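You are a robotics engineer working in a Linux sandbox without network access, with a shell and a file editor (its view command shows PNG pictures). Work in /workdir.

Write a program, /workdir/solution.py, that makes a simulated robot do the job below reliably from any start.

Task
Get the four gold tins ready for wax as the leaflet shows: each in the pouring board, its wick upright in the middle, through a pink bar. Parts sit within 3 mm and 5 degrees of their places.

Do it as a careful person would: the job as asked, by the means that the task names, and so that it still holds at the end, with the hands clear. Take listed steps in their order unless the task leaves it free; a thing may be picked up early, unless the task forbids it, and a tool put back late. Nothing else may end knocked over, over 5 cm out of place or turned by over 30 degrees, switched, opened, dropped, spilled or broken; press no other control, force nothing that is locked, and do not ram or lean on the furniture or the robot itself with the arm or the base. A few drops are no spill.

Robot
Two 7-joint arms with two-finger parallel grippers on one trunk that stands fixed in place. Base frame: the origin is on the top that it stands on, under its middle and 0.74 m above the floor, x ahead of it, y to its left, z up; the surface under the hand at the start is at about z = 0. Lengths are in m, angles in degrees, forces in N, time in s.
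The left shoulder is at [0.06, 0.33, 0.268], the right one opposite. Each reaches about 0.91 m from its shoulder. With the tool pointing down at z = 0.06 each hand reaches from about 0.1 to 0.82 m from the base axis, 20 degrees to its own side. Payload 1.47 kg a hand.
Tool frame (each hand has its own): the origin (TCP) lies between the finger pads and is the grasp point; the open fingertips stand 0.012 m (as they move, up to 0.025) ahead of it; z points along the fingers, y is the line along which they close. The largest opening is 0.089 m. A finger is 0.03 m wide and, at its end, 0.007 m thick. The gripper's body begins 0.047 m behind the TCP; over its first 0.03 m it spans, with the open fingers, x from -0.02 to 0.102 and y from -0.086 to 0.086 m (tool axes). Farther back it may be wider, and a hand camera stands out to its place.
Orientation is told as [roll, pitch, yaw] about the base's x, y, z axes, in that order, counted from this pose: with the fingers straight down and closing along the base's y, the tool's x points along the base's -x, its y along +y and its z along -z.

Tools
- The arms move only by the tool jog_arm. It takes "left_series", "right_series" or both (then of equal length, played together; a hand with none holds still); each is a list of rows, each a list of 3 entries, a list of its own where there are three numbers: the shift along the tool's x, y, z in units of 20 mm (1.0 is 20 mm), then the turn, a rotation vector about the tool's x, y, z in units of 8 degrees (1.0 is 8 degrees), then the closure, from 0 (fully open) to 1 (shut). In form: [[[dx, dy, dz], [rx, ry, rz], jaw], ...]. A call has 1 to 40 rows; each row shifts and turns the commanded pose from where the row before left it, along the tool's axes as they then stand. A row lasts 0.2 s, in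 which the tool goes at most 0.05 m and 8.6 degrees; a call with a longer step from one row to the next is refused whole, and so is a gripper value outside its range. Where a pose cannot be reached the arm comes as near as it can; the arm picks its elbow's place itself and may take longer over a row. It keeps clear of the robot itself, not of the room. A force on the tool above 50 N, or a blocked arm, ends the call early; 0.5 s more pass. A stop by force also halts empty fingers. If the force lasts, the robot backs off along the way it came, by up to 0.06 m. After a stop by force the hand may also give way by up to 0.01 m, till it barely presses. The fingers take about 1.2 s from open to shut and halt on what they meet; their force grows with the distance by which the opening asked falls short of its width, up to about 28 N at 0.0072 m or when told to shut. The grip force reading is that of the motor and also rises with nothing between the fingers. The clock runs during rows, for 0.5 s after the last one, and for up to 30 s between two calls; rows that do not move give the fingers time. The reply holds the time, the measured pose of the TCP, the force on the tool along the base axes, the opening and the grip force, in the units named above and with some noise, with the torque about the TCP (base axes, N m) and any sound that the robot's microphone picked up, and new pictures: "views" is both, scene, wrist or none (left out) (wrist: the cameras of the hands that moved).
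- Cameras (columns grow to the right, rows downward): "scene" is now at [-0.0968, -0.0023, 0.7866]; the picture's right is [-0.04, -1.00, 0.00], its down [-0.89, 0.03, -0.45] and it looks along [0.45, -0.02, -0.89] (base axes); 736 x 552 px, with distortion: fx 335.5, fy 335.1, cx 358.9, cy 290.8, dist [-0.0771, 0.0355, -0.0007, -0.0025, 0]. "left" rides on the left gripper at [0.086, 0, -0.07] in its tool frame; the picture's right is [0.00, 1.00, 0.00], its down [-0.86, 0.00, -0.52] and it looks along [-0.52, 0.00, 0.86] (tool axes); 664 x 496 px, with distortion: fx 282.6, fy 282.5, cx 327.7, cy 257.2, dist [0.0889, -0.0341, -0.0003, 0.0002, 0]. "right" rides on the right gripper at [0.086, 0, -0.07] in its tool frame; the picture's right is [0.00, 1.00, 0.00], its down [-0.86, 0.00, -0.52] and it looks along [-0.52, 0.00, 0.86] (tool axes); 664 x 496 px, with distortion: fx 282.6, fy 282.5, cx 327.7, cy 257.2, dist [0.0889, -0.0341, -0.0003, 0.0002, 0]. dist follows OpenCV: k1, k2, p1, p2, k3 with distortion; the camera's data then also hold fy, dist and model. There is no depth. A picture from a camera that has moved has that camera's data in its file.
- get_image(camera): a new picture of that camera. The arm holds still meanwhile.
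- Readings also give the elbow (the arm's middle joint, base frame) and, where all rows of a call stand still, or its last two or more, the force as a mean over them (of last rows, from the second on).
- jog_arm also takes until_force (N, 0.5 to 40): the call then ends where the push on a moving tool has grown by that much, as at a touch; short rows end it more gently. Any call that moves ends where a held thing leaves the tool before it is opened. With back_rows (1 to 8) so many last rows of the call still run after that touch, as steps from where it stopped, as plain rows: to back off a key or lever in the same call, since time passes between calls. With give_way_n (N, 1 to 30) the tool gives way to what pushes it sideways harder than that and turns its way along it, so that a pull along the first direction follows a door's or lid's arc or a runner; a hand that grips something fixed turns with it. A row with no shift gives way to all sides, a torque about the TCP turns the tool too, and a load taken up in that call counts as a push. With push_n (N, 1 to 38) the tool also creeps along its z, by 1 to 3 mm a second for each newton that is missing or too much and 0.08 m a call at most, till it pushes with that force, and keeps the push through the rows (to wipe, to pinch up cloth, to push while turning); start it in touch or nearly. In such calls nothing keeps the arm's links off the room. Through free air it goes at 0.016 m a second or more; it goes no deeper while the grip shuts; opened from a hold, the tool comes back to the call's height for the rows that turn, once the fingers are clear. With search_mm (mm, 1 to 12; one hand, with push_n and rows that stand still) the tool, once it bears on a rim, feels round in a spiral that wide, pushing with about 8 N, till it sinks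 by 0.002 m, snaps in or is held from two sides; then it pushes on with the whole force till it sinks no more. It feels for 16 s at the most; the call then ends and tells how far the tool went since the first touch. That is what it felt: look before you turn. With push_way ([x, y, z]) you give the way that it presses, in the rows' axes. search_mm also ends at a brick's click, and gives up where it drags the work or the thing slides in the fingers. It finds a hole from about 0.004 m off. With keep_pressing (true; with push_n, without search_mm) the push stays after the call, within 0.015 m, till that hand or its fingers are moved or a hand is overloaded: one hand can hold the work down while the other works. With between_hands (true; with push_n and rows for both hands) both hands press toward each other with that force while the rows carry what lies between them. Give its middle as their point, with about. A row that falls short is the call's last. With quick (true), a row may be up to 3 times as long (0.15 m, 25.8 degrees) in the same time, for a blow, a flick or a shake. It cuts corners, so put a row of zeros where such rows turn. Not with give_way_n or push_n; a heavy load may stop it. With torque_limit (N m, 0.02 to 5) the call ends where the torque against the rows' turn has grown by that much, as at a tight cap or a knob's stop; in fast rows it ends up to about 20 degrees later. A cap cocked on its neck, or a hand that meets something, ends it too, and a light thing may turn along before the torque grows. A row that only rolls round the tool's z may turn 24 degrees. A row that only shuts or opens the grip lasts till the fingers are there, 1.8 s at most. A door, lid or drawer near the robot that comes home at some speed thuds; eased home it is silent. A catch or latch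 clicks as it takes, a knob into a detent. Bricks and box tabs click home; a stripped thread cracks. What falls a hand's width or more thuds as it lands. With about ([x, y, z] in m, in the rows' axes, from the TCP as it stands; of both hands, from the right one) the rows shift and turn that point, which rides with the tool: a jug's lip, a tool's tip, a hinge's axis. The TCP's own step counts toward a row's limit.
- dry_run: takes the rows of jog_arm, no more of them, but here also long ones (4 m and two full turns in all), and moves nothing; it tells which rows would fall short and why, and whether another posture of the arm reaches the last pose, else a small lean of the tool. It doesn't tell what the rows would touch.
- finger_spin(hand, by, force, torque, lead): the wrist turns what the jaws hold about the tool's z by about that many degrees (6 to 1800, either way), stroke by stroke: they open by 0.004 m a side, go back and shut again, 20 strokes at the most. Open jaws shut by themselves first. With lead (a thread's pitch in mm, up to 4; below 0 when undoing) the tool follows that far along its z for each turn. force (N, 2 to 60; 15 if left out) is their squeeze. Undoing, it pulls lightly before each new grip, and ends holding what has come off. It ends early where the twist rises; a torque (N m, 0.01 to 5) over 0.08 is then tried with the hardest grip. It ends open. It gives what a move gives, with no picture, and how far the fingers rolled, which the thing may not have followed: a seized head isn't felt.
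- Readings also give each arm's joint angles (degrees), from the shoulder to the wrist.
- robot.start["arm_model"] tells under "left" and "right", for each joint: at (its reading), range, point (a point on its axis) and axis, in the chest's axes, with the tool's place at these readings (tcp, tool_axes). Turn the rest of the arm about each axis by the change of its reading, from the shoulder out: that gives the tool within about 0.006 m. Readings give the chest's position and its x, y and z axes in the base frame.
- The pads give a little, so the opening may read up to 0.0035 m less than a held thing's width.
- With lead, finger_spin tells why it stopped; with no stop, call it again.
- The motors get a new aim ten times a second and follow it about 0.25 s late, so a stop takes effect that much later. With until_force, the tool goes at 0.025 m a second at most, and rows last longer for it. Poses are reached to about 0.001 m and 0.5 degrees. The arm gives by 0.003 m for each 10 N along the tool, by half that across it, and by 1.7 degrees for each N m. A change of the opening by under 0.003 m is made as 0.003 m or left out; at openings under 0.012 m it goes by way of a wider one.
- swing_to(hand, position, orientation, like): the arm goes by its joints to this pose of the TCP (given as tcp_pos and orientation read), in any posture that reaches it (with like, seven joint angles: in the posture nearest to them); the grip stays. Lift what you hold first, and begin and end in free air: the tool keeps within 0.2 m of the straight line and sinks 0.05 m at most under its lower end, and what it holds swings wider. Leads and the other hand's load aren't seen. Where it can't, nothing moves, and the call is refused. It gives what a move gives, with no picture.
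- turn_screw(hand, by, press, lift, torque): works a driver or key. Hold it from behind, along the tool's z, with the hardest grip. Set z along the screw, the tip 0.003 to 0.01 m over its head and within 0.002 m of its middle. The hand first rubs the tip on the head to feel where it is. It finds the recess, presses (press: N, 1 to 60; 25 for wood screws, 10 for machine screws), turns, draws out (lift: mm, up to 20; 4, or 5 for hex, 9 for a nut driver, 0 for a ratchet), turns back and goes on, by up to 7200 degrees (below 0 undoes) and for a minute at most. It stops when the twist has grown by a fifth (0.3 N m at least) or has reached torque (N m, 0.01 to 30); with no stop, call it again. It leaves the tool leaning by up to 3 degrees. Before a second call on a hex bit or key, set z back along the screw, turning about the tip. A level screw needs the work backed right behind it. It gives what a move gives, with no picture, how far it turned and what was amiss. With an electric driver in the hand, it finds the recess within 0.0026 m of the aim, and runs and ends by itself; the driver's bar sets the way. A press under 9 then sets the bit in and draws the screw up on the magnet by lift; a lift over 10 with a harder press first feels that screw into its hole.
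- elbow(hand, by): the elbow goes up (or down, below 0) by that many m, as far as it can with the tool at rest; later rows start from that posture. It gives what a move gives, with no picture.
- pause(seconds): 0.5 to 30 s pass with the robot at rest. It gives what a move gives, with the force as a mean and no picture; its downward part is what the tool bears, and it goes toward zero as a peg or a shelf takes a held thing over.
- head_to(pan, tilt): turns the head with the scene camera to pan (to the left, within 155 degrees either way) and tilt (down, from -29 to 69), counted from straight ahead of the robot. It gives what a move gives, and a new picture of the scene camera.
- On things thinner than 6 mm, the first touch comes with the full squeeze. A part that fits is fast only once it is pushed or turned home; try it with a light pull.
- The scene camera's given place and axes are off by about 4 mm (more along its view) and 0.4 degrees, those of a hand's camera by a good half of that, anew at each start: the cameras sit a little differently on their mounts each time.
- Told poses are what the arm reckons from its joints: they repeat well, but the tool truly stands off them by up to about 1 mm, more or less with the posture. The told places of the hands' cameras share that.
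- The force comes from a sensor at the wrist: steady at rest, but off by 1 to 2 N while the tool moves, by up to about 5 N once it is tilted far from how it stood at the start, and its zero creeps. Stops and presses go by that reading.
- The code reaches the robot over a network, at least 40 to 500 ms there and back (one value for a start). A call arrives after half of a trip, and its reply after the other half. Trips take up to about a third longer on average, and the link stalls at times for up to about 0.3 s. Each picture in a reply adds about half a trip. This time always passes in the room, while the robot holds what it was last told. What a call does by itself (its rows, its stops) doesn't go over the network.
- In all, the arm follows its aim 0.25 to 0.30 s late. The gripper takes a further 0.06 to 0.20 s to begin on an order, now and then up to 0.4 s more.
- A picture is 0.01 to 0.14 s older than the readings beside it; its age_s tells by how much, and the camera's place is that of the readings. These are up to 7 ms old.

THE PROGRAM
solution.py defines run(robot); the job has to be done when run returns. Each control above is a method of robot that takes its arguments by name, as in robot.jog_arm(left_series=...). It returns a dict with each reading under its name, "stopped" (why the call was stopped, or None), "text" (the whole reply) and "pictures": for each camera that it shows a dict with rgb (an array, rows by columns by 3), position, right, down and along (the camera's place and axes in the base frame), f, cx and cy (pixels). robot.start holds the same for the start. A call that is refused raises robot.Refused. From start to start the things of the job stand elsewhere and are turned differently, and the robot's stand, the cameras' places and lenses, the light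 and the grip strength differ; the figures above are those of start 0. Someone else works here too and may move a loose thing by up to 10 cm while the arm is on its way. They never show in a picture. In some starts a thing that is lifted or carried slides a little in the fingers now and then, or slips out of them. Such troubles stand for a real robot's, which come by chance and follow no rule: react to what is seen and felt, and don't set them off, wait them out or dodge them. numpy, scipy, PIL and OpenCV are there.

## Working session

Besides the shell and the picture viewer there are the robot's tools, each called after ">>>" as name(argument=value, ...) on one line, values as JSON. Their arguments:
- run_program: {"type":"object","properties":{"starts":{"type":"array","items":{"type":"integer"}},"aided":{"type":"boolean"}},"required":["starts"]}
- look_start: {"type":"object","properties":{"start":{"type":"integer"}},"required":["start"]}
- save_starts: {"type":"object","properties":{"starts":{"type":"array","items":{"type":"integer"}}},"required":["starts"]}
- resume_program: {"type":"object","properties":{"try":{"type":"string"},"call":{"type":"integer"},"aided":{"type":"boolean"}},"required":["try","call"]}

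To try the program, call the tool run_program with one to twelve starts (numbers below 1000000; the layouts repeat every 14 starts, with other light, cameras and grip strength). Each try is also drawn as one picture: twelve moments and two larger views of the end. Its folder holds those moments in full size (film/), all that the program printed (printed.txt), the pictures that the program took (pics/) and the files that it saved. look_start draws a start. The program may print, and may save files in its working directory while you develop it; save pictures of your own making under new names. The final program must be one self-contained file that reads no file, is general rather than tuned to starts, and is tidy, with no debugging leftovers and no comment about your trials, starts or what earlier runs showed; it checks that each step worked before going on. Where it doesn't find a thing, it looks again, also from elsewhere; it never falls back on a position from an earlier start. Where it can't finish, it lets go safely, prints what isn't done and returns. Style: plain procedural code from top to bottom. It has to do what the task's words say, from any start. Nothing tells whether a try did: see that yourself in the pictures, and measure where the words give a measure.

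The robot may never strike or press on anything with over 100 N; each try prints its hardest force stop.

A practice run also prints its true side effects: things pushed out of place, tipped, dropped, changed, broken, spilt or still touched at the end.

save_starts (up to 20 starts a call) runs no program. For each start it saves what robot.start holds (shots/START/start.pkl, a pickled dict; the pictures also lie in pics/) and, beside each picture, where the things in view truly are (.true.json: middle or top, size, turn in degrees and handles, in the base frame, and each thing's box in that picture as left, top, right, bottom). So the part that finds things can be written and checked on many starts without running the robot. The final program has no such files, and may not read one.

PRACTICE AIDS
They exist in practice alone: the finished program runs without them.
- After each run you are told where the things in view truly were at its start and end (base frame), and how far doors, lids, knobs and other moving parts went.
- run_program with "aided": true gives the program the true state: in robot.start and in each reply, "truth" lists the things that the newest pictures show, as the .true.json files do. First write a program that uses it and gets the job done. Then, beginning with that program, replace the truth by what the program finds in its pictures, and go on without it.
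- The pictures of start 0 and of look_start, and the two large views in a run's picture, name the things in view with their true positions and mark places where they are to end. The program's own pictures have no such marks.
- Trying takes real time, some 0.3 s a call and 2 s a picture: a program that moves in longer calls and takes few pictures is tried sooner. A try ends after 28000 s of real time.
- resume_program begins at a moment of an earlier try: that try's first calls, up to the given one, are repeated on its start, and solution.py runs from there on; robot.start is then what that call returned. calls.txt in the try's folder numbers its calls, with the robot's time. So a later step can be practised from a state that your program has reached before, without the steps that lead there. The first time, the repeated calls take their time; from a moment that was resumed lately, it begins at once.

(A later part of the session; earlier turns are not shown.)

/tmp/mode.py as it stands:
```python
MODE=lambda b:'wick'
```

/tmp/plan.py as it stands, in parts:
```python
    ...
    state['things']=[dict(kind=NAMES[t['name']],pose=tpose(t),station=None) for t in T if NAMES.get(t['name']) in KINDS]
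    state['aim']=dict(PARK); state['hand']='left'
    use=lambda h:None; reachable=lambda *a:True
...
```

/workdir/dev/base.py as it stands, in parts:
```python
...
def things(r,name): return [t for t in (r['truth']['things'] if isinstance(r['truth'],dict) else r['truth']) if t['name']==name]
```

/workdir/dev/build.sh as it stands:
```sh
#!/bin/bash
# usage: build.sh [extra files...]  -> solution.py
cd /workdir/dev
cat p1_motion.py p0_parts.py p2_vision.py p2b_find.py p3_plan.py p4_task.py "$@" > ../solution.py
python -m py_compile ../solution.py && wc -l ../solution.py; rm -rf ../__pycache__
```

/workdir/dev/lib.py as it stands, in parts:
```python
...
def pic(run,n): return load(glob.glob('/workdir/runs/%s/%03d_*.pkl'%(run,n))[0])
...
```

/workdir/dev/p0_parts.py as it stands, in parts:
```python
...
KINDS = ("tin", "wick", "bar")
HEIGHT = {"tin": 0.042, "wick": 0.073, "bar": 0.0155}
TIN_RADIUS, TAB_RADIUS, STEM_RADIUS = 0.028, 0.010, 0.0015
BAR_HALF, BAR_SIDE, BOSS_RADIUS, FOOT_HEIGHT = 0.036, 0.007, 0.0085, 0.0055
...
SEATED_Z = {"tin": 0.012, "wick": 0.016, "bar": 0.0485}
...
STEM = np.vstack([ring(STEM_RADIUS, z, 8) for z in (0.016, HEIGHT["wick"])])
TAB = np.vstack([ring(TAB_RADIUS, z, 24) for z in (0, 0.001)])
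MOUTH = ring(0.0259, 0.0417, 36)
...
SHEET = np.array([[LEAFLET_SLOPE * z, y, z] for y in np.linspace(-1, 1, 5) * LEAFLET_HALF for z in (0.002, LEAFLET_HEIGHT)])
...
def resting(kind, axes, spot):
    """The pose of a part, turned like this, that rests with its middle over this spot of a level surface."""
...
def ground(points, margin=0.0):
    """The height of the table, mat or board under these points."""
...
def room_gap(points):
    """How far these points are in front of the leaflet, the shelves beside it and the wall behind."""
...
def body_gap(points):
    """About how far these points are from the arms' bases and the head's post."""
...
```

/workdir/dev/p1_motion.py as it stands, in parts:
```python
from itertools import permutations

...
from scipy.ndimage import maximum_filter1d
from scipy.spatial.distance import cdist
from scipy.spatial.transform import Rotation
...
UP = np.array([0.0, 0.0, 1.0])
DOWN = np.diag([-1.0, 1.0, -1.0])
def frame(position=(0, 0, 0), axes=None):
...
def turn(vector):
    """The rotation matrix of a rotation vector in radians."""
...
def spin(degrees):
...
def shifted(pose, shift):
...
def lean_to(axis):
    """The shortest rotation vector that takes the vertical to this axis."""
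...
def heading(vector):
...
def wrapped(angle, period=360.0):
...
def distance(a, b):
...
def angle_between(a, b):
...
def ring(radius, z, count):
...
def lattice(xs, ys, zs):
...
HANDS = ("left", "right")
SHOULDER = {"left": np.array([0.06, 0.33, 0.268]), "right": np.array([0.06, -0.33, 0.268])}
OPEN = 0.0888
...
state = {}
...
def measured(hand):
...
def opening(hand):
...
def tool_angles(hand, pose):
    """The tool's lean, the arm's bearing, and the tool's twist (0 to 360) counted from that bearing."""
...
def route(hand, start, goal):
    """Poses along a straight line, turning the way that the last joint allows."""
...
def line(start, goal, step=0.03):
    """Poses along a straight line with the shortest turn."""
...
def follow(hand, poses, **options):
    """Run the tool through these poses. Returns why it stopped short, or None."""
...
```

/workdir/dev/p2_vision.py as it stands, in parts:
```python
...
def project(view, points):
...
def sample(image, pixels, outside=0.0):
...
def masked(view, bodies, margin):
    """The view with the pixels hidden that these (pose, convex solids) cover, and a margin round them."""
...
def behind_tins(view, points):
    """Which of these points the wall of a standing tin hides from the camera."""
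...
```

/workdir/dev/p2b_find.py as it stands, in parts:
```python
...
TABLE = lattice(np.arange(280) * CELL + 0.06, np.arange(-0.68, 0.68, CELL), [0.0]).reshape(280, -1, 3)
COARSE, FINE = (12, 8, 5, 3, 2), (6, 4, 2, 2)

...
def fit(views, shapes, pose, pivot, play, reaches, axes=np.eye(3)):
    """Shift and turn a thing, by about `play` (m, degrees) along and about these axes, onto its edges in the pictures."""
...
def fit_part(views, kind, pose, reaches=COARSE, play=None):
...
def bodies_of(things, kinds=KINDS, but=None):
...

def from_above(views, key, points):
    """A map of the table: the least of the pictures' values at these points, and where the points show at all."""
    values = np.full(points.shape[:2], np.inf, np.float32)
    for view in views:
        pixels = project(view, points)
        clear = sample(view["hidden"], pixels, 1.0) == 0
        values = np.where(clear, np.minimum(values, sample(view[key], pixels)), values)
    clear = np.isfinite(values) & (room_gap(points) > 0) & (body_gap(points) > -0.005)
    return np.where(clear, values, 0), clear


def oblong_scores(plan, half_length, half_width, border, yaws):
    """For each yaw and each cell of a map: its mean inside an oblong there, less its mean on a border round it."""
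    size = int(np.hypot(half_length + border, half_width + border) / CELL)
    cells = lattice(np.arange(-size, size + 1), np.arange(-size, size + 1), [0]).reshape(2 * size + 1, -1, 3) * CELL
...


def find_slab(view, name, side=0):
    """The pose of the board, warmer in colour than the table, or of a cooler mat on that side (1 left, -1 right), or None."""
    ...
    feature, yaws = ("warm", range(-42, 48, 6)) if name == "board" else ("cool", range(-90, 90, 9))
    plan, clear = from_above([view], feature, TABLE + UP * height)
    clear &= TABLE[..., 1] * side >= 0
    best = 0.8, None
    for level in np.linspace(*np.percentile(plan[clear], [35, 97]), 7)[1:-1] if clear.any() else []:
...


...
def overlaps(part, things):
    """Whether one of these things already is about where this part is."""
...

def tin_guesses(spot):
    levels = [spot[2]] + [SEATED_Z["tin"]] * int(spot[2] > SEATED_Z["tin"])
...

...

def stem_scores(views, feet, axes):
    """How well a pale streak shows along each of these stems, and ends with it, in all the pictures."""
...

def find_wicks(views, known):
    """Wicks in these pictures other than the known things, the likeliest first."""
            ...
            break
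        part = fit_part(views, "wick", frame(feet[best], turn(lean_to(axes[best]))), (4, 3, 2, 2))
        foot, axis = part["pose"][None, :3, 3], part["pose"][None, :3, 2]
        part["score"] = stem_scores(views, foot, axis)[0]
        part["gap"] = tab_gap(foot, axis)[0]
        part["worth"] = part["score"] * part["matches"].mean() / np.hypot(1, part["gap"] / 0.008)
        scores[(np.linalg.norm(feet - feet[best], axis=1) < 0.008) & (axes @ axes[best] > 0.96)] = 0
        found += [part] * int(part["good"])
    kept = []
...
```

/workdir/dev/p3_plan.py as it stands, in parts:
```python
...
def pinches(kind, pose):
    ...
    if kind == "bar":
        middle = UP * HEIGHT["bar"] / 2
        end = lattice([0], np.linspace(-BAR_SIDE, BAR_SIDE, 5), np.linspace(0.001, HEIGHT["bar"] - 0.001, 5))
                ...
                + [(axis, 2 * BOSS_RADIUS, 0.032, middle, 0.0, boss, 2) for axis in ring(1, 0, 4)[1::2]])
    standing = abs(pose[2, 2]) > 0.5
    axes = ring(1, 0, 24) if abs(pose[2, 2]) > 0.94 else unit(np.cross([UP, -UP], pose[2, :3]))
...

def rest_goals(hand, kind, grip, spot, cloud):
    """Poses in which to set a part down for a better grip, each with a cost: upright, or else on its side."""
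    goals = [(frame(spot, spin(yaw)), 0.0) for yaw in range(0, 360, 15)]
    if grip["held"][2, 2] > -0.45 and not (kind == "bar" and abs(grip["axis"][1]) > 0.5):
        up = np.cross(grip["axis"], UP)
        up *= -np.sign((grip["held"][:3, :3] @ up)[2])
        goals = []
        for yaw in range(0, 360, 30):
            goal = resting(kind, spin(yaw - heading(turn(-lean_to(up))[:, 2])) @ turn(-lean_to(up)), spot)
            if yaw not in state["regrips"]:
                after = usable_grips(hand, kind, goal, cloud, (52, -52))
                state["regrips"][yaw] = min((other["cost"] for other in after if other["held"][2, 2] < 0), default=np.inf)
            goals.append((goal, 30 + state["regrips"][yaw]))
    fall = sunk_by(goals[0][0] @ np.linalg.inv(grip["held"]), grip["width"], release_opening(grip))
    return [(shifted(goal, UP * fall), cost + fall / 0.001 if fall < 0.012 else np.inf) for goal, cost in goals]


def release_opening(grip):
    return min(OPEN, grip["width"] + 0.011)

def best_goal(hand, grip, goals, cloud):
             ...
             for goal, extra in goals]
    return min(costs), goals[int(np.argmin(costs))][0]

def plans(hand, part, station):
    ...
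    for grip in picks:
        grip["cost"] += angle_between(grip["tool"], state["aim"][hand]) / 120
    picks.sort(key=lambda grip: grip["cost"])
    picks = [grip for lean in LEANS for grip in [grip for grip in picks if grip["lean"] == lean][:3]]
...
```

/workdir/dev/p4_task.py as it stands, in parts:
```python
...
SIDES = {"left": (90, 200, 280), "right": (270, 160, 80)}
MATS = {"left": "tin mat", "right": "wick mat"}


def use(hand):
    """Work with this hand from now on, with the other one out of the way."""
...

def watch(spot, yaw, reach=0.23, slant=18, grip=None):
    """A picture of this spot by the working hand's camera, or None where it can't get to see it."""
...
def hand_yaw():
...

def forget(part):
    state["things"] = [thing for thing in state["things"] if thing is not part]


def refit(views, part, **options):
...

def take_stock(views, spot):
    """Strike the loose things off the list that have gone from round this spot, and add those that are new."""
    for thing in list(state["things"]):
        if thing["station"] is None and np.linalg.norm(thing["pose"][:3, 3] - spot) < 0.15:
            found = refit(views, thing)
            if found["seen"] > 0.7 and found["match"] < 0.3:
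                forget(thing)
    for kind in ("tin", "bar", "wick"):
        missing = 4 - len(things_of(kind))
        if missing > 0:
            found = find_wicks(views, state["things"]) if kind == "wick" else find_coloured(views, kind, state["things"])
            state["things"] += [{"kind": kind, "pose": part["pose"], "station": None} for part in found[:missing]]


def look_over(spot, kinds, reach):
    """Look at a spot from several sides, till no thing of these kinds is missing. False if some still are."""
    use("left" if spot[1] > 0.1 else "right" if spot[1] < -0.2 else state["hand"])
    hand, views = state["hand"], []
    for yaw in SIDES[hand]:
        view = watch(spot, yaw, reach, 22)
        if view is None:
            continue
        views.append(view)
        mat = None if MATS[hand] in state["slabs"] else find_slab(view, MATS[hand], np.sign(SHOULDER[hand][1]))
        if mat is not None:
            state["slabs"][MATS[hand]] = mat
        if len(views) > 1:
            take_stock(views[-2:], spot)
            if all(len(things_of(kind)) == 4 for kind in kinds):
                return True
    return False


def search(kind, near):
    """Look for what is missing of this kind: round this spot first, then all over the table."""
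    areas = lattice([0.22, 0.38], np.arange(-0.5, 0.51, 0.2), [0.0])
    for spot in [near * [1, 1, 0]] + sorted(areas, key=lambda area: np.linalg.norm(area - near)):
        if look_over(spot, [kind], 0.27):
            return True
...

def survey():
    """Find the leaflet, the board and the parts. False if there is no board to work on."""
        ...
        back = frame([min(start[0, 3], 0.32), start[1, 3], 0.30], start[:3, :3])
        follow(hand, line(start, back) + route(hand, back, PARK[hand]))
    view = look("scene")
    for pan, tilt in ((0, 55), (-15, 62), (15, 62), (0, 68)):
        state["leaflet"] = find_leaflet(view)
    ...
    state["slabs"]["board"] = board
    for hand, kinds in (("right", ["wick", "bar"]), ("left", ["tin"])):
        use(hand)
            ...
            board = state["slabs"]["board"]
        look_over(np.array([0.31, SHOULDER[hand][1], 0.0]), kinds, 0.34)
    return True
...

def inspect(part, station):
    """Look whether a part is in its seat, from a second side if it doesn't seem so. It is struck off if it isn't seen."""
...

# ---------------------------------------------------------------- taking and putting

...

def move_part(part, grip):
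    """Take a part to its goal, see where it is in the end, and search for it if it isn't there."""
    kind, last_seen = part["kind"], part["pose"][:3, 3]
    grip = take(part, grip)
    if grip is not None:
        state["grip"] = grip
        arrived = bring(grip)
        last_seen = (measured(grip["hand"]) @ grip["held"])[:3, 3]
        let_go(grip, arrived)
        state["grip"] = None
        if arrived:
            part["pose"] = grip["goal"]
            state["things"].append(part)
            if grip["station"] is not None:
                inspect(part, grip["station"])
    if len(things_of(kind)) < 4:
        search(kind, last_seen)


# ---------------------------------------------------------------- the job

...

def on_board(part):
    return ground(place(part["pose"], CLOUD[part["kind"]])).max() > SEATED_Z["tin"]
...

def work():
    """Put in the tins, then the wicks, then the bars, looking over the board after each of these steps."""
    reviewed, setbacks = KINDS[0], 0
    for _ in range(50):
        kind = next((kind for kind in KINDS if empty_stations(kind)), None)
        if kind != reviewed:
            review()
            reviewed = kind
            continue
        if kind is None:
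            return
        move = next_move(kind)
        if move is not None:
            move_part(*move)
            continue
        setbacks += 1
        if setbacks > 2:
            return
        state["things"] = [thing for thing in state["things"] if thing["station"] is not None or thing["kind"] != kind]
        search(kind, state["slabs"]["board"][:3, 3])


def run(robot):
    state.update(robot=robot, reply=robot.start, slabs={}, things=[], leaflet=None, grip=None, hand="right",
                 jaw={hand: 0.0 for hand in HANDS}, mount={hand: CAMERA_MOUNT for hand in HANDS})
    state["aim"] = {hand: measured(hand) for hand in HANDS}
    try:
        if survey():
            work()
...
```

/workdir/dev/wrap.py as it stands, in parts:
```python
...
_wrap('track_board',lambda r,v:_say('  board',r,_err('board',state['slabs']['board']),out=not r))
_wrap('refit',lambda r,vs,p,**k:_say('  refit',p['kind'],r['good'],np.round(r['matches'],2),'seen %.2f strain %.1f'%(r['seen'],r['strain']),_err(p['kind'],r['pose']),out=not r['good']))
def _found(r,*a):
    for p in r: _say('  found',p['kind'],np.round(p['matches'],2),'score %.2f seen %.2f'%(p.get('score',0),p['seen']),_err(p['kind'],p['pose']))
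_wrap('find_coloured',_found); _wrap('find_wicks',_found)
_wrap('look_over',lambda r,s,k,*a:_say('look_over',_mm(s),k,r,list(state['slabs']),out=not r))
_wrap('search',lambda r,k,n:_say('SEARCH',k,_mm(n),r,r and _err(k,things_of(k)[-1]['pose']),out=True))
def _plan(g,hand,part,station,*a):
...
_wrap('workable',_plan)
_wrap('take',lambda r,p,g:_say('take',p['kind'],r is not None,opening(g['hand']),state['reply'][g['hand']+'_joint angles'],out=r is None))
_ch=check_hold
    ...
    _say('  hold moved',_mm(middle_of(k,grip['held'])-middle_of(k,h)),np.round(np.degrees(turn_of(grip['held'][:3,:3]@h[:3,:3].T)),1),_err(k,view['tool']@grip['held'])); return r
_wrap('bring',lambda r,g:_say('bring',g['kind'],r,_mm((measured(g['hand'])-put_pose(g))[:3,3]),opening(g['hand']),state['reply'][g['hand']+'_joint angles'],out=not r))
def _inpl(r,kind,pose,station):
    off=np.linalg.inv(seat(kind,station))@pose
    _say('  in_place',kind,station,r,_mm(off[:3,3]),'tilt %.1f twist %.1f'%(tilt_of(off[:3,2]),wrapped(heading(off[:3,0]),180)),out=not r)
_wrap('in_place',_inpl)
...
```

```bash
cd /workdir/dev; python - <<'E'
def sub(f,a,b):
    s=open(f).read(); assert s.count(a)==1,(f,a,s.count(a)); open(f,'w').write(s.replace(a,b))
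def between(f,a,b,new):
    s=open(f).read(); i=s.index(a); j=s.index(b,i) if b else len(s); open(f,'w').write(s[:i]+new+s[j:])
sub('p1_motion.py','from itertools import permutations','from itertools import combinations, permutations')
sub('p0_parts.py','''TAB = np''','''STEM_END = np.vstack([ring(STEM_RADIUS, z, 8) for z in (0.052, HEIGHT["wick"])])
TAB = np''')
# ---- finding
between('p2b_find.py','def from_above','def oblong_scores','''def from_above(views, key, points):
    """A map of the table: the least of the pictures' values at these points, and in how many pictures they show."""
    values, count = np.full(points.shape[:2], np.inf, np.float32), np.zeros(points.shape[:2], int)
    for view in views:
        pixels = project(view, points)
        clear = sample(view["hidden"], pixels, 1.0) == 0
        if key == "pink":
            clear &= ~behind_tins(view, points)
        values, count = np.where(clear, np.minimum(values, sample(view[key], pixels)), values), count + clear
    count *= (room_gap(points) > 0) & (body_gap(points) > -0.005)
    return np.where(count > 0, values, 0), count


''')
sub('p2b_find.py','''    plan, clear = from_above([view], feature, TABLE + UP * height)
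    clear &= TABLE[..., 1] * side >= 0
''','''    plan, count = from_above([view], feature, TABLE + UP * height)
    clear = (count > 0) & (TABLE[..., 1] * side >= 0)
''')
sub('p2b_find.py','''COARSE, FINE =''','''COLOUR = {"tin": "gold", "bar": "pink"}
COARSE, FINE =''')
between('p2b_find.py','def tin_guesses','def stem_scores','''def best_fit(views, kind, poses, known):
    """As a list of one or none, the best of the good fits from these poses that isn't one of the known things."""
    fits = [fit_part(views, kind, pose) for pose in poses]
    fits = [part for part in fits if part["good"] and not overlaps(part, known)]
    return sorted(fits, key=lambda part: 0.01 * part["strain"] - part["match"])[:1]


def level_guesses(kind, spot, yaw):
    """Groups of poses, the likelier first, in which a tin or a bar may rest at this spot."""
    if kind == "bar":
        return [[resting("bar", spin(yaw) @ turn([np.radians(roll), 0, 0]), spot) for roll in (0, 90, 180, -90)]]
    levels = [spot[2]] + [SEATED_Z["tin"]] * int(spot[2] > SEATED_Z["tin"])
    turns = [turn([np.pi, 0, 0])] + [spin(yaw) @ turn([np.pi / 2, 0, 0]) for yaw in range(0, 360, 30)]
    return [[frame(np.r_[spot[:2], z]) for z in levels], [resting("tin", axes, spot) for axes in turns]]


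def find_level(views, kind, known):
    """Tins or bars, other than the known things, that rest on the table, a mat or the board."""
    base = TABLE + UP * ground(TABLE)[..., None]
    level, size, yaws = (0.030, (0.020, 0.020, 0.014), [0]) if kind == "tin" else (0.010, (0.034, 0.006, 0.012), range(0, 180, 10))
    found, untried = [], np.ones(TABLE.shape[:2], bool)
    for _ in range(8):
        rest = [masked(view, bodies_of(known + found, [kind]), 2) for view in views]
        plan, count = from_above(rest, COLOUR[kind], base + UP * level)
        scores = (oblong_scores(plan, *size, yaws) + cv2.blur(plan, (5, 5))) * untried * (count > 1)
        if scores.max() < 1.0:
            break
        turned, row, column = np.unravel_index(scores.argmax(), scores.shape)
        untried &= np.linalg.norm(base - base[row, column], axis=2) > 0.025
        found += next(filter(None, (best_fit(rest, kind, poses, known + found)
                                    for poses in level_guesses(kind, base[row, column], yaws[turned]))), [])
    return found


def find_slanted(views, kind, known):
    """A tin or a bar, other than the known things, at any slant and height: the largest lump of its colour."""
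    views = [masked(view, bodies_of(known, [kind]) + [(state["leaflet"], [SHEET])], 2) for view in views]
    cells = np.concatenate([TABLE[::2, ::2] + UP * z for z in np.arange(0.004, 0.1, 0.004)])
    cells = cells[sum(sample(view[COLOUR[kind]] - view["hidden"], project(view, cells)) > 0.5 for view in views) > 1]
    if len(cells) < 30:
        return []
    colour, count = from_above(views, COLOUR[kind], cells[:, None])
    lump = cells[((colour > 0.5) & (count > 1))[:, 0]]
    if len(lump) < 30:
        return []
    lump = lump[max(cKDTree(lump).query_ball_point(lump[::len(lump) // 30], 0.045), key=len)]
    middle = lump.mean(0)
    if kind == "tin":
        axes = np.vstack([ring(np.sin(tilt), np.cos(tilt), 8) for tilt in np.radians([20, 50, 90, 130, 160])])
        poses = [frame(middle, turn(lean_to(axis))) for axis in axes]
    else:
        length = np.linalg.svd(lump - middle, full_matrices=False)[2][0]
        poses = [frame(middle + shift * length, turn(lean_to(length)) @ spin(roll) @ turn([0, np.pi / 2, 0]))
                 for roll in range(0, 360, 45) for shift in (-0.01, 0, 0.01)]
    return best_fit(views, kind, [pose @ frame(-UP * HEIGHT[kind] / 2) for pose in poses], known)


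''')
sub('p1_motion.py','from scipy.spatial.distance','from scipy.spatial import cKDTree\nfrom scipy.spatial.distance')
sub('p2b_find.py','''        part["score"] = stem_scores(views, foot, axis)[0]
        part["gap"] = tab_gap(foot, axis)[0]
        part["worth"] = part["score"] * part["matches"].mean() / np.hypot(1, part["gap"] / 0.008)
''','''        part["worth"] = (stem_scores(views, foot, axis) * part["matches"].mean() / np.hypot(1, tab_gap(foot, axis) / 0.008)
                         * (1.75 if axis[0, 2] > 0.996 else 1))[0]
''')
sub('p2b_find.py','''found += [part] * int(part["good"])''','''found += [part] * int(part["good"] and part["worth"] > 0.5)''')
# ---- planning
between('p3_plan.py','''        middle = UP * HEIGHT["bar"] / 2''','''    standing = abs''','''        middle, body = UP * HEIGHT["bar"] / 2, np.linspace(FOOT_HEIGHT, HEIGHT["bar"], 10)
        end = lattice([0], np.linspace(-BAR_SIDE, BAR_SIDE, 5), np.linspace(0.001, HEIGHT["bar"] - 0.001, 5))
        found = [(axis, 2 * BAR_HALF, OPEN, middle, 0.004, end, 0) for axis in ring(1, 0, 4)[::2]]
        found += [(axis, 2 * BOSS_RADIUS, 0.032, middle, 0.0, lattice([0], [0], body), 2) for axis in ring(1, 0, 4)[1::2]]
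        for x in (-0.03, 0.03) * int(pose[2, 0] ** 2 > 0.03 or pose[2, 3] > 0.015):
            point = np.array([x, 0, middle[2]])
            arm = point + lattice(np.linspace(-0.006, 0.006, 4), *[np.linspace(-0.005, 0.005, 4)] * 2)
            found += [(axis, 2 * BAR_SIDE, 0.028, point, 0.005, arm, 8) for axis in (*ring(1, 0, 4)[1::2], UP, -UP)]
        return found
''')
between('p3_plan.py','def rest_goals','def release_opening','''def rest_goals(hand, kind, grip, spot, cloud):
    """Poses in which to set a part down for a better grip, each with a cost: upright, else on its side, else upside down."""
    side = np.cross(grip["axis"], UP) if abs(grip["axis"][2]) < 0.5 else np.array([0.0, 1.0, 0.0])
    ups = [up for up in (UP, side, -side, -UP) if (grip["held"][:3, :3] @ up)[2] < -0.45 and abs(up @ grip["axis"]) < 0.5]
    ups = [up for up in ups if (abs(up[0]) < 0.5 if kind == "bar" else up[2] > -0.5)]
    goals = []
    for yaw in range(0, 360, 20) if ups else []:
        upset = turn(-lean_to(ups[0]))
        goal, lying = resting(kind, spin(yaw - heading(upset[:, 2])) @ upset, spot), abs(ups[0][2]) < 0.5
        if lying and yaw not in state["regrips"]:
            after = usable_grips(hand, kind, goal, cloud, (52, -52))
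            state["regrips"][yaw] = min((other["cost"] for other in after if other["held"][2, 2] < 0), default=np.inf)
        fall = sunk_by(goal @ np.linalg.inv(grip["held"]), grip["width"], release_opening(grip))
        if fall < 0.012:
            goals.append((shifted(goal, UP * fall), 35 * (1 - ups[0][2]) + fall / 0.001 + (state["regrips"][yaw] if lying else 0)))
    return goals


''')
sub('p3_plan.py','''    return min(costs), goals[int(np.argmin(costs))][0]''','''    return (min(costs), goals[int(np.argmin(costs))][0]) if goals else (np.inf, None)''')
# ---- task
between('p4_task.py','def use(hand)','def watch','''def park(hand):
    """Take a hand out of the way, and bring its arm back to its first posture there if the wrist has turned over."""
    if travel(hand, PARK[hand]) or wrist_over(hand):
        angles = Rotation.from_matrix(PARK[hand][:3, :3] @ DOWN).as_euler("xyz", degrees=True)
        state["reply"] = state["robot"].swing_to(hand=hand, position=PARK[hand][:3, 3].tolist(), orientation=angles.tolist(),
                                                 like=state["posture"][hand])
        state["aim"][hand] = measured(hand)


def wrist_over(hand):
    return abs(state["reply"][hand + "_joint angles"][4]) > 105


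def use(hand):
    """Work with this hand from now on, with the other one out of the way."""
    state["hand"] = hand
    for other in HANDS:
        if wrist_over(other) or (other != hand and distance(state["aim"][other], PARK[other]) > 0.03):
            park(other)


''')
sub('p4_task.py','''def forget(part):
    state["things"] = [thing for thing in state["things"] if thing is not part]
''','''def forget(part):
    state["things"] = [thing for thing in state["things"] if thing is not part]
    state["lost at"] = part["pose"][:3, 3]
''')
between('p4_task.py','def take_stock','def survey','''def take_stock(views, spot):
    """Strike the loose things off the list that have gone from round this spot, and add those that are new."""
    for thing in list(state["things"]):
        if thing["station"] is None and np.linalg.norm(thing["pose"][:3, 3] - spot) < 0.15:
            found = refit(views, thing)
            if found["seen"] > 0.7 and found["match"] < 0.3:
                forget(thing)
    for kind in ("tin", "bar", "wick"):
        tries = [(find_level, chosen) for chosen in [views] + list(combinations(views, 2)) * (len(views) > 2)] + [(find_slanted, views)]
        for find, chosen in [(find_wicks, views)] if kind == "wick" else tries:
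            missing = 4 - len(things_of(kind))
            for part in find(chosen, kind, state["things"])[:missing] if missing else []:
                stations = [station for station in ready_stations(kind) if in_place(kind, part["pose"], station)]
                state["things"].append({"kind": kind, "pose": part["pose"], "station": next(iter(stations), None)})


def look_over(spot, reach):
    """Look at a spot from three sides and take stock of what is there."""
    use("left" if spot[1] > 0.1 else "right" if spot[1] < -0.2 else state["hand"])
    hand = state["hand"]
    views = [view for view in (watch(spot, yaw, reach, 22) for yaw in SIDES[hand]) if view is not None]
    for view in views:
        mat = None if MATS[hand] in state["slabs"] else find_slab(view, MATS[hand], np.sign(SHOULDER[hand][1]))
        if mat is not None:
            state["slabs"][MATS[hand]] = mat
    if len(views) > 1:
        take_stock(views, spot)


def search(near):
    """Look for the parts that are missing: round this spot first, then all over the table."""
    areas = lattice([0.22, 0.38], np.arange(-0.5, 0.51, 0.2), [0.0])
    for spot in [near * [1, 1, 0]] + sorted(areas, key=lambda area: np.linalg.norm(area - near)):
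        if len(state["things"]) < PARTS:
            look_over(spot, 0.27)


''')
sub('p2b_find.py','def find_wicks(views, known):','def find_wicks(views, kind, known):')
sub('p2b_find.py','fit_part(views, "wick", frame(feet[best]','fit_part(views, kind, frame(feet[best]')
sub('p4_task.py','''        follow(hand, line(start, back) + route(hand, back, PARK[hand]))
''','''        follow(hand, line(start, back) + route(hand, back, PARK[hand]))
        state["posture"][hand] = list(state["reply"][hand + "_joint angles"])
''')
sub('p4_task.py','''    for hand, kinds in (("right", ["wick", "bar"]), ("left", ["tin"])):''','''    for hand in HANDS[::-1]:''')
sub('p4_task.py','''0.0]), kinds, 0.34)''','''0.0]), 0.32)''')
sub('p4_task.py','''MATS = {''','''PARTS = 12
MATS = {''')
between('p4_task.py','def inspect','# ---------------------------------------------------------------- taking','''def threaded(view, station):
    """Whether the end of a wick stands up out of the bar at this station."""
    pose = seat("wick", station)
    return fit([view], [("streak", [STEM_END])], pose, pose[:3, 3], [0.001, 0.001, 0.001, 0, 0, 0], (3, 2, 2))["match"] > 0.4


def seems_right(views, part, station):
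    """A new fit of a part that should be at this station, and whether it is there as it should be."""
    found = refit(views, part, play=[0.005, 0.005, 0.003, 2.5, 2.5, 6])
    found["bare"] = part["kind"] == "bar" and not any(threaded(view, station) for view in views)
    return found, found["good"] and in_place(part["kind"], found["pose"], station) and not found["bare"]


def inspect(part, station):
    """Look whether a part is in its seat, from a second side if it doesn't seem so. What isn't seen is struck off."""
    views, yaw = [], hand_yaw()
    part["station"], found = None, {"good": False, "bare": False}
    for turned in (0, 90 if (yaw - tool_angles(state["hand"], state["aim"][state["hand"]])[1]) < 180 else -90):
        view = watch(seat(part["kind"], station)[:3, 3], yaw + turned, *((0.18, 26) if part["kind"] == "bar" else (0.21, 18)))
        if view is not None and (track_board(view) or find_board()):
            views.append(view)
            found, right = seems_right(views, part, station)
            if right:
                part["station"] = station
                break
    if found["bare"] and seated_at("wick", station) is not None:
        forget(seated_at("wick", station))
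    if found["good"]:
        part["pose"] = found["pose"]
    else:
        forget(part)


def review():
    """Look once more at the topmost part at each station, and closely at what doesn't seem right."""
    view = watch(state["slabs"]["board"][:3, 3] + UP * 0.03, hand_yaw(), 0.24, 15)
    if view is None or not track_board(view):
        find_board()
    for station in range(4):
        for part in [part for part in (seated_at(kind, station) for kind in KINDS) if part is not None][-1:]:
            if view is None or not seems_right([view], part, station)[1]:
                inspect(part, station)


''')
between('p4_task.py','def move_part','# ---------------------------------------------------------------- the job','''def move_part(part, grip):
    """Take a part to its goal and see whether it stays there."""
    grip = take(part, grip)
    if grip is None:
        return
    state["grip"] = grip
    arrived = bring(grip)
    state["lost at"] = (measured(grip["hand"]) @ grip["held"])[:3, 3]
    let_go(grip, arrived)
    state["grip"] = None
    if arrived:
        part["pose"] = grip["goal"]
        state["things"].append(part)
        if grip["station"] is not None:
            inspect(part, grip["station"])


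''')
sub('p4_task.py','''def on_board(part):''','''def ready_stations(kind):
    """The stations that lack only this part to go on."""
    below = KINDS[:KINDS.index(kind)]
    return [station for station in empty_stations(kind) if all(seated_at(other, station) for other in below)]


def on_board(part):''')
between('p4_task.py','def work()','def run(','''def work():
    """Put in the tins, then the wicks, then the bars. The board is looked over after each step and each mishap."""
    reviewed, counted, setbacks = KINDS[0], PARTS, 0
    for _ in range(90):
        kind = next((kind for kind in KINDS if empty_stations(kind)), None)
        if len(state["things"]) < counted:
            near = state["lost at"]
            review()
            search(near)
            counted = len(state["things"])
        elif kind != reviewed:
            review()
            reviewed = kind
        elif kind is None or setbacks > 2:
            return
        else:
            move = next_move(kind)
            if move is not None:
                move_part(*move)
                continue
            for thing in [thing for thing in things_of(kind) if thing["station"] is None]:
                forget(thing)
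            counted, setbacks = PARTS, setbacks + 1


''')
sub('p4_task.py','''grip=None, hand="right",''','''grip=None, hand="right", posture={},''')
sub('p4_task.py','''    state["aim"] = {hand: measured(hand) for hand in HANDS}
''','''    state["aim"] = {hand: measured(hand) for hand in HANDS}
    state["lost at"] = np.array([0.31, -0.33, 0.0])
''')
E
cat > /tmp/d.py <<'E'
exec(open('/workdir/dev/lib.py').read())
for n in (46,50,54,58,63,64):
    v=pic('007_start0',n); out=[]
    for st in range(4):
        pose=seat('wick',st); f=fit([v], [("streak", [STEM_END])], pose, pose[:3, 3], [0.001, 0.001, 0.001, 0, 0, 0], (3, 2, 2)); out.append((round(f['match'],2),round(f['seen'],1),seated_at('bar',st) is not None))
    neg=[]
    for b in things_of('bar'):
        if b['station'] is None and b['pose'][2,3]<0.02:
            pose=shifted(frame(b['pose'][:3,3]),-UP*0.0325); f=fit([v], [("streak", [STEM_END])], pose, pose[:3, 3], [0.001, 0.001, 0.001, 0, 0, 0], (3, 2, 2)); neg.append((round(f['match'],2),round(f['seen'],1)))
    print(n,np.array(out).tolist(),np.array(neg).tolist())
for run,n in (('007_start0',47),('007_start0',51),('007_start0',55),('007_start0',40),('008_start15',43),('008_start16',41),('008_start18',43),('008_start18',44)):
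    v=pic(run,n); neg=[]
    for b in things_of('bar'):
        pose=shifted(frame(b['pose'][:3,3]),-UP*0.0325); f=fit([v], [("streak", [STEM_END])], pose, pose[:3, 3], [0.001, 0.001, 0.001, 0, 0, 0], (3, 2, 2))
        if b['station'] is None and f['seen']>.5: neg.append(float(round(f['match'],2)))
    print(run,n,neg)
E
python /tmp/d.py; python /tmp/plan.py 12 8 7 0
```

```text
46 [[0.85, 1.0, 0.0], [0.79, 1.0, 0.0], [0.89, 1.0, 0.0], [0.87, 1.0, 0.0]] [[0.0, 0.0], [0.23, 0.2], [0.34, 1.0], [0.01, 1.0]]
50 [[0.81, 1.0, 0.0], [0.74, 1.0, 0.0], [0.96, 1.0, 0.0], [0.0, 0.0, 0.0]] [[0.03, 1.0], [0.18, 1.0], [0.05, 1.0]]
54 [[0.0, 0.0, 1.0], [0.7, 1.0, 0.0], [0.0, 0.0, 0.0], [0.91, 1.0, 0.0]] [[0.0, 0.0], [0.0, 0.0]]
58 [[0.94, 1.0, 1.0], [0.0, 0.0, 1.0], [0.87, 1.0, 0.0], [0.0, 0.0, 0.0]] [[0.0, 0.0]]
63 [[0.0, 0.0, 1.0], [0.84, 1.0, 1.0], [0.91, 1.0, 1.0], [0.78, 1.0, 0.0]] []
64 [[0.8, 1.0, 1.0], [0.64, 1.0, 1.0], [0.89, 1.0, 1.0], [0.74, 1.0, 1.0]] []
007_start0 47 [0.0]
007_start0 51 [0.19, 0.09, 0.03]
007_start0 55 [0.12, 0.06]
007_start0 40 [0.03, 0.04, 0.19, 0.02]
008_start15 43 [0.0, 0.14, 0.2, 0.21]
008_start16 41 [0.33, 0.04, 0.07]
008_start18 43 [0.0, 0.36, 0.0, 0.02]
008_start18 44 [0.0, 0.33, 0.18]
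12 Lt2:0/0(0,0) Lt3:2/1(10,10) Lt0:2/1(10,10) Lt1:0/0(0,0) Rw0:1/1(0,0) Rw1:1/1(0,0) Rw2:1/1(0,0) Rw3:3/1(10,10) Rb0:3/1(0,0) Rb1:4/1(0,0) Rb2:24/6(30,30) Rb3:22/8(60,30) 5s
8 Lt2:2/1(10,10) Lt3:0/0(0,0) Lt0:0/0(0,0) Lt1:2/1(10,10) Rw0:1/1(0,0) Rw1:1/1(0,0) Rw2:1/1(0,0) Rw3:3/1(10,10) Rb0:10/1(0,0) Rb1:4/1(0,0) Rb2:4/1(0,0) RbNone:13/5(30,30) Rb3:4/1(0,0) 5s
7 Lt2:2/1(10,10) Lt3:0/0(0,0) Lt0:0/0(0,0) Lt1:10/3(20,20) Rw0:1/1(0,0) Rw2:3/1(10,10) Rw1:1/1(0,0) Rw3:7/3(20,20) Rb0:18/9(30,30b) Rb2:3/1(0,0) Rb1:4/1(0,0) 5s
0 Lt2:1/0(0,0) Lt3:3/1(10,10) Lt0:5/1(10,10) Lt1:0/0(0,0) Rw0:1/1(0,0) Rw1:3/1(10,10) Rw2:1/1(0,0) Rw3:7/3(20,20) Rb0:12/7(0,0b) Rb1:3/1(0,0) Rb2:5/2(10,10) 5s
```

```bash
cd /workdir/dev; cat > /tmp/ed.py <<'E'
import os; os.chdir('/workdir/dev')
def sub(f,a,b):
    s=open(f).read(); assert s.count(a)==1,(f,a,s.count(a)); open(f,'w').write(s.replace(a,b))
def between(f,a,b,new):
    s=open(f).read(); i=s.index(a); j=s.index(b,i) if b else len(s); open(f,'w').write(s[:i]+new+s[j:])
E
python - <<'E'
exec(open('/tmp/ed.py').read())
sub('p4_task.py','''(3, 2, 2))["match"] > 0.4''','''(3, 2, 2))["match"] > 0.5''')
sub('p3_plan.py','''        grip["cost"] += angle_between(grip["tool"], state["aim"][hand]) / 120
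''','''        failures = sum(distance(grip["tool"], tool) < 0.012 and angle_between(grip["tool"], tool) < 25 for tool in state["failed"])
        grip["cost"] += angle_between(grip["tool"], state["aim"][hand]) / 120 + 8 * failures
''')
sub('p4_task.py','''    grip = take(part, grip)
    if grip is None:
        return
''','''    tool, grip = grip["tool"], take(part, grip)
    if grip is None:
        state["failed"].append(tool)
        return
''')
sub('p4_task.py','''posture={},''','''posture={}, failed=[],''')
sub('wrap.py','''_wrap('find_coloured',_found); _wrap('find_wicks',_found)
_wrap('look_over',lambda r,s,k,*a:_say('look_over',_mm(s),k,r,list(state['slabs']),out=not r))
_wrap('search',lambda r,k,n:_say('SEARCH',k,_mm(n),r,r and _err(k,things_of(k)[-1]['pose']),out=True))''','''_wrap('find_level',_found); _wrap('find_slanted',_found); _wrap('find_wicks',_found)
_wrap('look_over',lambda r,s,*a:_say('look_over',_mm(s),len(state['things']),list(state['slabs'])))
_se=search
def search(near):
    n,p=len(state['things']),_D['n']; _se(near); t=state['things'][-1]
    _say('SEARCH',n,'->',len(state['things']),'pics',p+1,_D['n'],t['kind'],t['station'],_err(t['kind'],t['pose']),out=True)
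_wrap('park',lambda r,h:_say('park',h,state['reply'][h+'_joint angles']))
_wrap('threaded',lambda r,v,s:_say('  threaded',s,r))''')
sub('wrap.py','''p.get('score',0)''','''p.get('worth',0)''')
sub('wrap.py','''_err(p['kind'],r['pose']),out=not r['good']))''','''_err(p['kind'],r['pose'])))''')
sub('wrap.py','''wrapped(heading(off[:3,0]),180)),out=not r)''','''wrapped(heading(off[:3,0]),180)))
_wrap('inspect',lambda r,p,s:_say('inspect',p['kind'],s,p['station'] is not None,'known' if any(t is p for t in state['things']) else 'lost',_err(p['kind'],p['pose']),'pic',_D['n'],out=p['station'] is None))''')
sub('wrap.py','''opening(g['hand']),state['reply'][g['hand']+'_joint angles'],out=r is None))''','''opening(g['hand']),'pic',_D['n'],out=r is None))''')
sub('wrap.py','''opening(g['hand']),state['reply'][g['hand']+'_joint angles'],out=not r))''','''opening(g['hand']),out=not r and not _D.pop('injected',0)))''')
E
sed -i "s/state\['aim'\]=dict(PARK)/state['failed']=[]; state['aim']=dict(PARK)/" /tmp/plan.py
cat > faults.py <<'E'


# ======================= DEV: injected slips
_tr=travel
def travel(hand,goal,grip=None):
    if 'rng' not in _D: _D['rng']=np.random.default_rng(int(abs(state['slabs']['board'][0,3])*1e7)); _D['faults']={k:0 for k in KINDS}
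    if grip is None or grip.get('tested'): return _tr(hand,goal,grip)
    grip['tested']=True; k=grip['kind']; rng=_D['rng']
    if _D['faults'][k]>=FAULTS[k][1] or rng.random()>FAULTS[k][0]: return _tr(hand,goal,grip)
    _D['faults'][k]+=1; _D['injected']=1
    poses=way(hand,state['aim'][hand],goal,grip); n=max(1,int(round(len(poses)*rng.uniform(*FAULTS[k][2]))))
    follow(hand,poses[:n]); jaw=state['jaw'][hand]
    _say('INJECT',k,_mm((measured(hand)@grip['held'])[:3,3]),out=True)
    state['jaw'][hand]=max(0,1-(grip['width']+0.012)/OPEN)
    follow(hand,poses[n:n+3] or [state['aim'][hand]]); follow(hand,[state['aim'][hand]]*2)
    state['jaw'][hand]=jaw; follow(hand,[state['aim'][hand]])
    return 'left the tool'
E
echo "FAULTS={'tin':(0.4,2,(0.4,0.95)),'wick':(0.35,1,(0.3,0.95)),'bar':(0.45,2,(0.35,0.95))}" > /tmp/mode.py; ./build.sh wrap.py faults.py /tmp/mode.py
```

```text
1504 ../solution.py
```

>>> run_program(starts=[20,21,26], aided=true)

```text
start 20: the program ran to its end; ended at 425 s after 225 calls; force stops 0; side effects: none; picture: runs/009_start20/film.png
truly, at the start (base frame, m): pouring board middle [0.335, -0.08, 0.011], turned -87.0 degrees; gold tin middle [0.274, 0.41, 0.027], turned 145.0 degrees; waxed wick middle [0.246, -0.253, 0.043], turned -90.0 degrees; wick bar middle [0.205, -0.386, 0.011], turned -163.0 degrees; gold tin middle [0.406, 0.396, 0.027], turned 126.0 degrees; waxed wick middle [0.302, -0.253, 0.043], turned -90.0 degrees; wick bar middle [0.295, -0.322, 0.014], turned -67.0 degrees; gold tin middle [0.266, 0.307, 0.027], turned -106.0 degrees; waxed wick middle [0.358, -0.253, 0.043], turned -90.0 degrees; wick bar middle [0.358, -0.35, 0.014], turned -90.0 degrees; gold tin middle [0.388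, 0.266, 0.027], turned 138.0 degrees; waxed wick middle [0.414, -0.253, 0.043], turned -90.0 degrees; wick bar middle [0.369, -0.48, 0.008], turned -42.0 degrees; wick leaflet middle [0.596, -0.035, 0.133], turned -90.0 degrees; wick board middle [0.33, -0.315, 0.003], turned -90.0 degrees; kraft card bundle middle [0.65, -0.41, 0.017], turned -88.0 degrees
truly, at the end (base frame, m): pouring board middle [0.335, -0.08, 0.011], turned -87.0 degrees; gold tin middle [0.285, -0.035, 0.033], turned 105.0 degrees; waxed wick middle [0.239, -0.173, 0.006], turned -180.0 degrees; wick bar middle [0.205, -0.386, 0.011], turned -163.0 degrees; gold tin middle [0.289, -0.131, 0.033], turned 39.0 degrees; waxed wick middle [0.286, -0.036, 0.053], turned -62.0 degrees; wick bar middle [0.295, -0.322, 0.014], turned -67.0 degrees; gold tin middle [0.386, -0.124, 0.033], turned -163.0 degrees; waxed wick middle [0.381, -0.03, 0.053], turned -50.0 degrees; wick bar middle [0.358, -0.35, 0.014], turned -90.0 degrees; gold tin middle [0.381, -0.029, 0.033], turned 142.0 degrees; waxed wick middle [0.387, -0.124, 0.053], turned -71.0 degrees; wick bar middle [0.369, -0.48, 0.008], turned -42.0 degrees
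  81 INJECT tin [385.5, -11.2, 37.5]
 109 SEARCH 11 -> 12 pics 13 15 tin 0 at [380.5, -28.9, 32.8] tilt 0.3 err [-0.5, 0.1, -0.2] truetilt 0
 324 INJECT wick [257.1, -220.5, 50.9]
 351 SEARCH 11 -> 12 pics 44 46 wick None at [238.4, -173.5, 7.6] tilt 96.8 err [-0.6, -0.5, 1.6] truetilt 97
 374 SEARCH 11 -> 12 pics 48 50 wick None at [238.3, -173.6, 6.7] tilt 96.5 err [-0.7, -0.6, 0.7] truetilt 97
 396 SEARCH 11 -> 12 pics 52 54 wick None at [238.3, -173.7, 6.6] tilt 97.2 err [-0.7, -0.7, 0.6] truetilt 97
 417 SEARCH 11 -> 12 pics 56 58 wick None at [239.2, -176.2, 7.8] tilt 97.1 err [0.2, -3.2, 1.8] truetilt 97
Not done: 1 of the 4 wicks are not in place.
Not done: 4 of the 4 bars are not in place.
 425 END pics 58 min elbow 0.2961 cpu 30

start 21: the program ran to its end; ended at 500 s after 313 calls; force stops 0; side effects: none; picture: runs/009_start21/film.png
truly, at the start (base frame, m): pouring board middle [0.284, -0.101, 0.011], turned -71.0 degrees; gold tin middle [0.181, 0.37, 0.026], turned 33.0 degrees; waxed wick middle [0.196, -0.303, 0.043], turned -90.0 degrees; wick bar middle [0.18, -0.371, 0.011], turned -10.0 degrees; gold tin middle [0.364, 0.369, 0.027], turned 7.0 degrees; waxed wick middle [0.252, -0.303, 0.043], turned -90.0 degrees; wick bar middle [0.252, -0.4, 0.014], turned -90.0 degrees; gold tin middle [0.254, 0.242, 0.027], turned -77.0 degrees; waxed wick middle [0.308, -0.303, 0.043], turned -90.0 degrees; wick bar middle [0.308, -0.4, 0.014], turned -90.0 degrees; gold tin middle [0.355, 0.28, 0.027], turned 94.0 degrees; waxed wick middle [0.364, -0.303, 0.043], turned -90.0 degrees; wick bar middle [0.414, -0.419, 0.011], turned 33.0 degrees; wick leaflet middle [0.561, -0.07, 0.133], turned -90.0 degrees; tin board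 middle [0.289, 0.296, 0.003], turned -77.0 degrees; wick board middle [0.28, -0.365, 0.003], turned -90.0 degrees
truly, at the end (base frame, m): pouring board middle [0.284, -0.101, 0.011], turned -71.0 degrees; gold tin middle [0.222, -0.073, 0.033], turned -44.0 degrees; waxed wick middle [0.208, -0.215, 0.006], turned 34.0 degrees; wick bar middle [0.18, -0.371, 0.011], turned -10.0 degrees; gold tin middle [0.255, -0.162, 0.033], turned -65.0 degrees; waxed wick middle [0.345, -0.131, 0.053], turned -56.0 degrees; wick bar middle [0.252, -0.4, 0.014], turned -90.0 degrees; gold tin middle [0.314, -0.039, 0.033], turned -98.0 degrees; waxed wick middle [0.314, -0.04, 0.053], turned -63.0 degrees; wick bar middle [0.308, -0.4, 0.014], turned -90.0 degrees; gold tin middle [0.345, -0.131, 0.033], turned 40.0 degrees; waxed wick middle [0.222, -0.074, 0.053], turned -34.0 degrees; wick bar middle [0.414, -0.419, 0.011], turned 33.0 degrees; wick board middle [0.28, -0.365, 0.003], turned -90.0 degrees
  74 INJECT tin [323.2, -37.7, 38.6]
  96 SEARCH 11 -> 12 pics 13 15 tin None at [316.7, -40.9, 40.5] tilt 18.0 err [-0.3, 0.1, 0.5] truetilt 18
 209 INJECT tin [213.1, 45.1, 31.8]
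 229 SEARCH 11 -> 12 pics 31 33 tin None at [218.9, 25.2, 22.1] tilt 0.7 err [-0.1, -0.8, 1.1] truetilt 0
 274 INJECT wick [310.4, -226.2, 51.1]
 300 SEARCH 11 -> 12 pics 42 44 wick None at [310.3, -223.4, 35.8] tilt 0.3 err [0.3, -0.4, -1.2] truetilt 0
 389   stop right stopped in row 8 (right hand): the held thing left the tool; the commanded pose is now the measured one [-32.1, -76.4, -8.7] [0.1, 0.0, 0.6]
 389 bring wick False [-32.1, -76.4, 49.3] 0.0
 406 SEARCH 11 -> 12 pics 60 62 wick None at [207.9, -215.6, 5.7] tilt 96.5 err [-0.1, -0.6, -0.3] truetilt 97
 455 SEARCH 11 -> 12 pics 64 72 wick None at [207.8, -215.8, 4.6] tilt 96.0 err [-0.2, -0.8, -1.4] truetilt 97
 474 SEARCH 11 -> 12 pics 74 76 wick None at [207.7, -215.7, 5.2] tilt 97.2 err [-0.3, -0.7, -0.8] truetilt 97
 494 SEARCH 11 -> 12 pics 78 80 wick None at [207.7, -215.2, 5.5] tilt 92.9 err [-0.3, -0.2, -0.5] truetilt 97
Not done: 1 of the 4 wicks are not in place.
Not done: 4 of the 4 bars are not in place.
 500 END pics 80 min elbow 0.272 cpu 41

start 26: the program ran to its end; ended at 1698 s after 1274 calls; force stops 0; side effects: none; picture: runs/009_start26/film.png
truly, at the start (base frame, m): pouring board middle [0.339, -0.09, 0.011], turned -88.0 degrees; gold tin middle [0.282, 0.396, 0.027], turned -86.0 degrees; waxed wick middle [0.246, -0.253, 0.043], turned -90.0 degrees; wick bar middle [0.166, -0.307, 0.008], turned 141.0 degrees; gold tin middle [0.374, 0.402, 0.027], turned -86.0 degrees; waxed wick middle [0.302, -0.253, 0.043], turned -90.0 degrees; wick bar middle [0.302, -0.35, 0.014], turned -90.0 degrees; gold tin middle [0.288, 0.308, 0.027], turned -86.0 degrees; waxed wick middle [0.358, -0.253, 0.043], turned -90.0 degrees; wick bar middle [0.35, -0.328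, 0.014], turned -84.0 degrees; gold tin middle [0.402, 0.263, 0.026], turned -77.0 degrees; waxed wick middle [0.414, -0.253, 0.043], turned -90.0 degrees; wick bar middle [0.472, -0.414, 0.009], turned -147.0 degrees; wick leaflet middle [0.603, -0.025, 0.133], turned -91.0 degrees; wick board middle [0.33, -0.315, 0.003], turned -90.0 degrees; kraft card bundle middle [0.65, -0.41, 0.017], turned -88.0 degrees
truly, at the end (base frame, m): pouring board middle [0.339, -0.09, 0.011], turned -88.0 degrees; gold tin middle [0.385, -0.04, 0.033], turned -148.0 degrees; waxed wick middle [0.389, -0.134, 0.053], turned -89.0 degrees; wick bar middle [0.166, -0.307, 0.008], turned 141.0 degrees; gold tin middle [0.29, -0.043, 0.033], turned -126.0 degrees; waxed wick middle [0.385, -0.04, 0.053], turned -61.0 degrees; wick bar middle [0.3, -0.29, 0.015], turned 31.0 degrees; gold tin middle [0.292, -0.139, 0.033], turned -145.0 degrees; waxed wick middle [0.292, -0.138, 0.053], turned 25.0 degrees; wick bar middle [0.386, -0.039, 0.056], turned -87.0 degrees; gold tin middle [0.389, -0.135, 0.033], turned -121.0 degrees; waxed wick middle [0.289, -0.043, 0.053], turned -60.0 degrees; wick bar middle [0.472, -0.414, 0.009], turned -147.0 degrees
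291 cpu 0.2
1507 plan right bar [303.4, -295.9, 14.2] -> None cost 47.9 put 46.8 w 0.072/0.089 tilt 2/1 twist 290/289 cpu 0.2
1521 plan right bar [303.9, -296.7, 14.8] -> None cost 48.3 put 46.5 w 0.072/0.089 tilt 0/0 twist 291/291 cpu 0.2
1523 plan right bar [302.9, -296.2, 14.1] -> None cost 48.5 put 46.2 w 0.072/0.089 tilt 10/8 twist 300/298 cpu 0.2
1538 plan right bar [303.9, -296.7, 14.8] -> None cost 48.4 put 46.5 w 0.072/0.089 tilt 0/0 twist 291/291 cpu 0.2
1540 plan right bar [303.6, -297.0, 14.4] -> None cost 48.5 put 46.2 w 0.072/0.089 tilt 10/8 twist 300/298 cpu 0.2
1555 plan right bar [303.9, -296.7, 14.8] -> None cost 48.4 put 46.5 w 0.072/0.089 tilt 0/0 twist 291/291 cpu 0.2
1557 plan right bar [303.2, -296.7, 14.0] -> None cost 48.5 put 46.2 w 0.072/0.089 tilt 10/9 twist 301/299 cpu 0.2
1572 plan right bar [303.9, -296.7, 14.8] -> None cost 48.4 put 46.5 w 0.072/0.089 tilt 0/0 twist 291/291 cpu 0.2
1575 plan right bar [303.4, -296.2, 13.8] -> None cost 48.0 put 46.8 w 0.072/0.089 tilt 2/1 twist 291/289 cpu 0.2
1589 plan right bar [303.9, -296.7, 14.8] -> None cost 48.3 put 46.5 w 0.072/0.089 tilt 0/0 twist 291/291 cpu 0.2
1591 plan right bar [302.0, -295.9, 14.1] -> None cost 48.8 put 46.2 w 0.072/0.089 tilt 10/9 twist 300/299 cpu 0.2
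1606 plan right bar [303.9, -296.7, 14.8] -> None cost 48.4 put 46.5 w 0.072/0.089 tilt 0/0 twist 291/291 cpu 0.2
1608 plan right bar [303.4, -297.6, 14.2] -> None cost 48.4 put 46.2 w 0.072/0.089 tilt 10/8 twist 301/298 cpu 0.2
1623 plan right bar [303.9, -296.7, 14.8] -> None cost 48.4 put 46.5 w 0.072/0.089 tilt 0/0 twist 291/291 cpu 0.2
1625 plan right bar [303.3, -296.7, 14.3] -> None cost 48.7 put 46.3 w 0.072/0.089 tilt 10/9 twist 301/299 cpu 0.2
1640 plan right bar [303.9, -296.7, 14.8] -> None cost 48.4 put 46.5 w 0.072/0.089 tilt 0/0 twist 291/291 cpu 0.2
1642 plan right bar [304.0, -296.8, 14.1] -> None cost 47.9 put 46.8 w 0.072/0.089 tilt 2/1 twist 290/289 cpu 0.2
1657 plan right bar [303.9, -296.7, 14.8] -> None cost 48.3 put 46.5 w 0.072/0.089 tilt 0/0 twist 291/291 cpu 0.2
1659 plan right bar [303.2, -296.4, 14.4] -> None cost 48.5 put 46.2 w 0.072/0.089 tilt 10/9 twist 299/299 cpu 0.2
1673 plan right bar [303.9, -296.7, 14.8] -> None cost 48.4 put 46.5 w 0.072/0.089 tilt 0/0 twist 291/291 cpu 0.2
1676 plan right bar [303.4, -297.1, 14.4] -> None cost 48.5 put 46.2 w 0.072/0.089 tilt 10/8 twist 301/298 cpu 0.2
Not done: 3 of the 4 bars are not in place.
1698 END pics 284 min elbow 0.2259 cpu 89
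```

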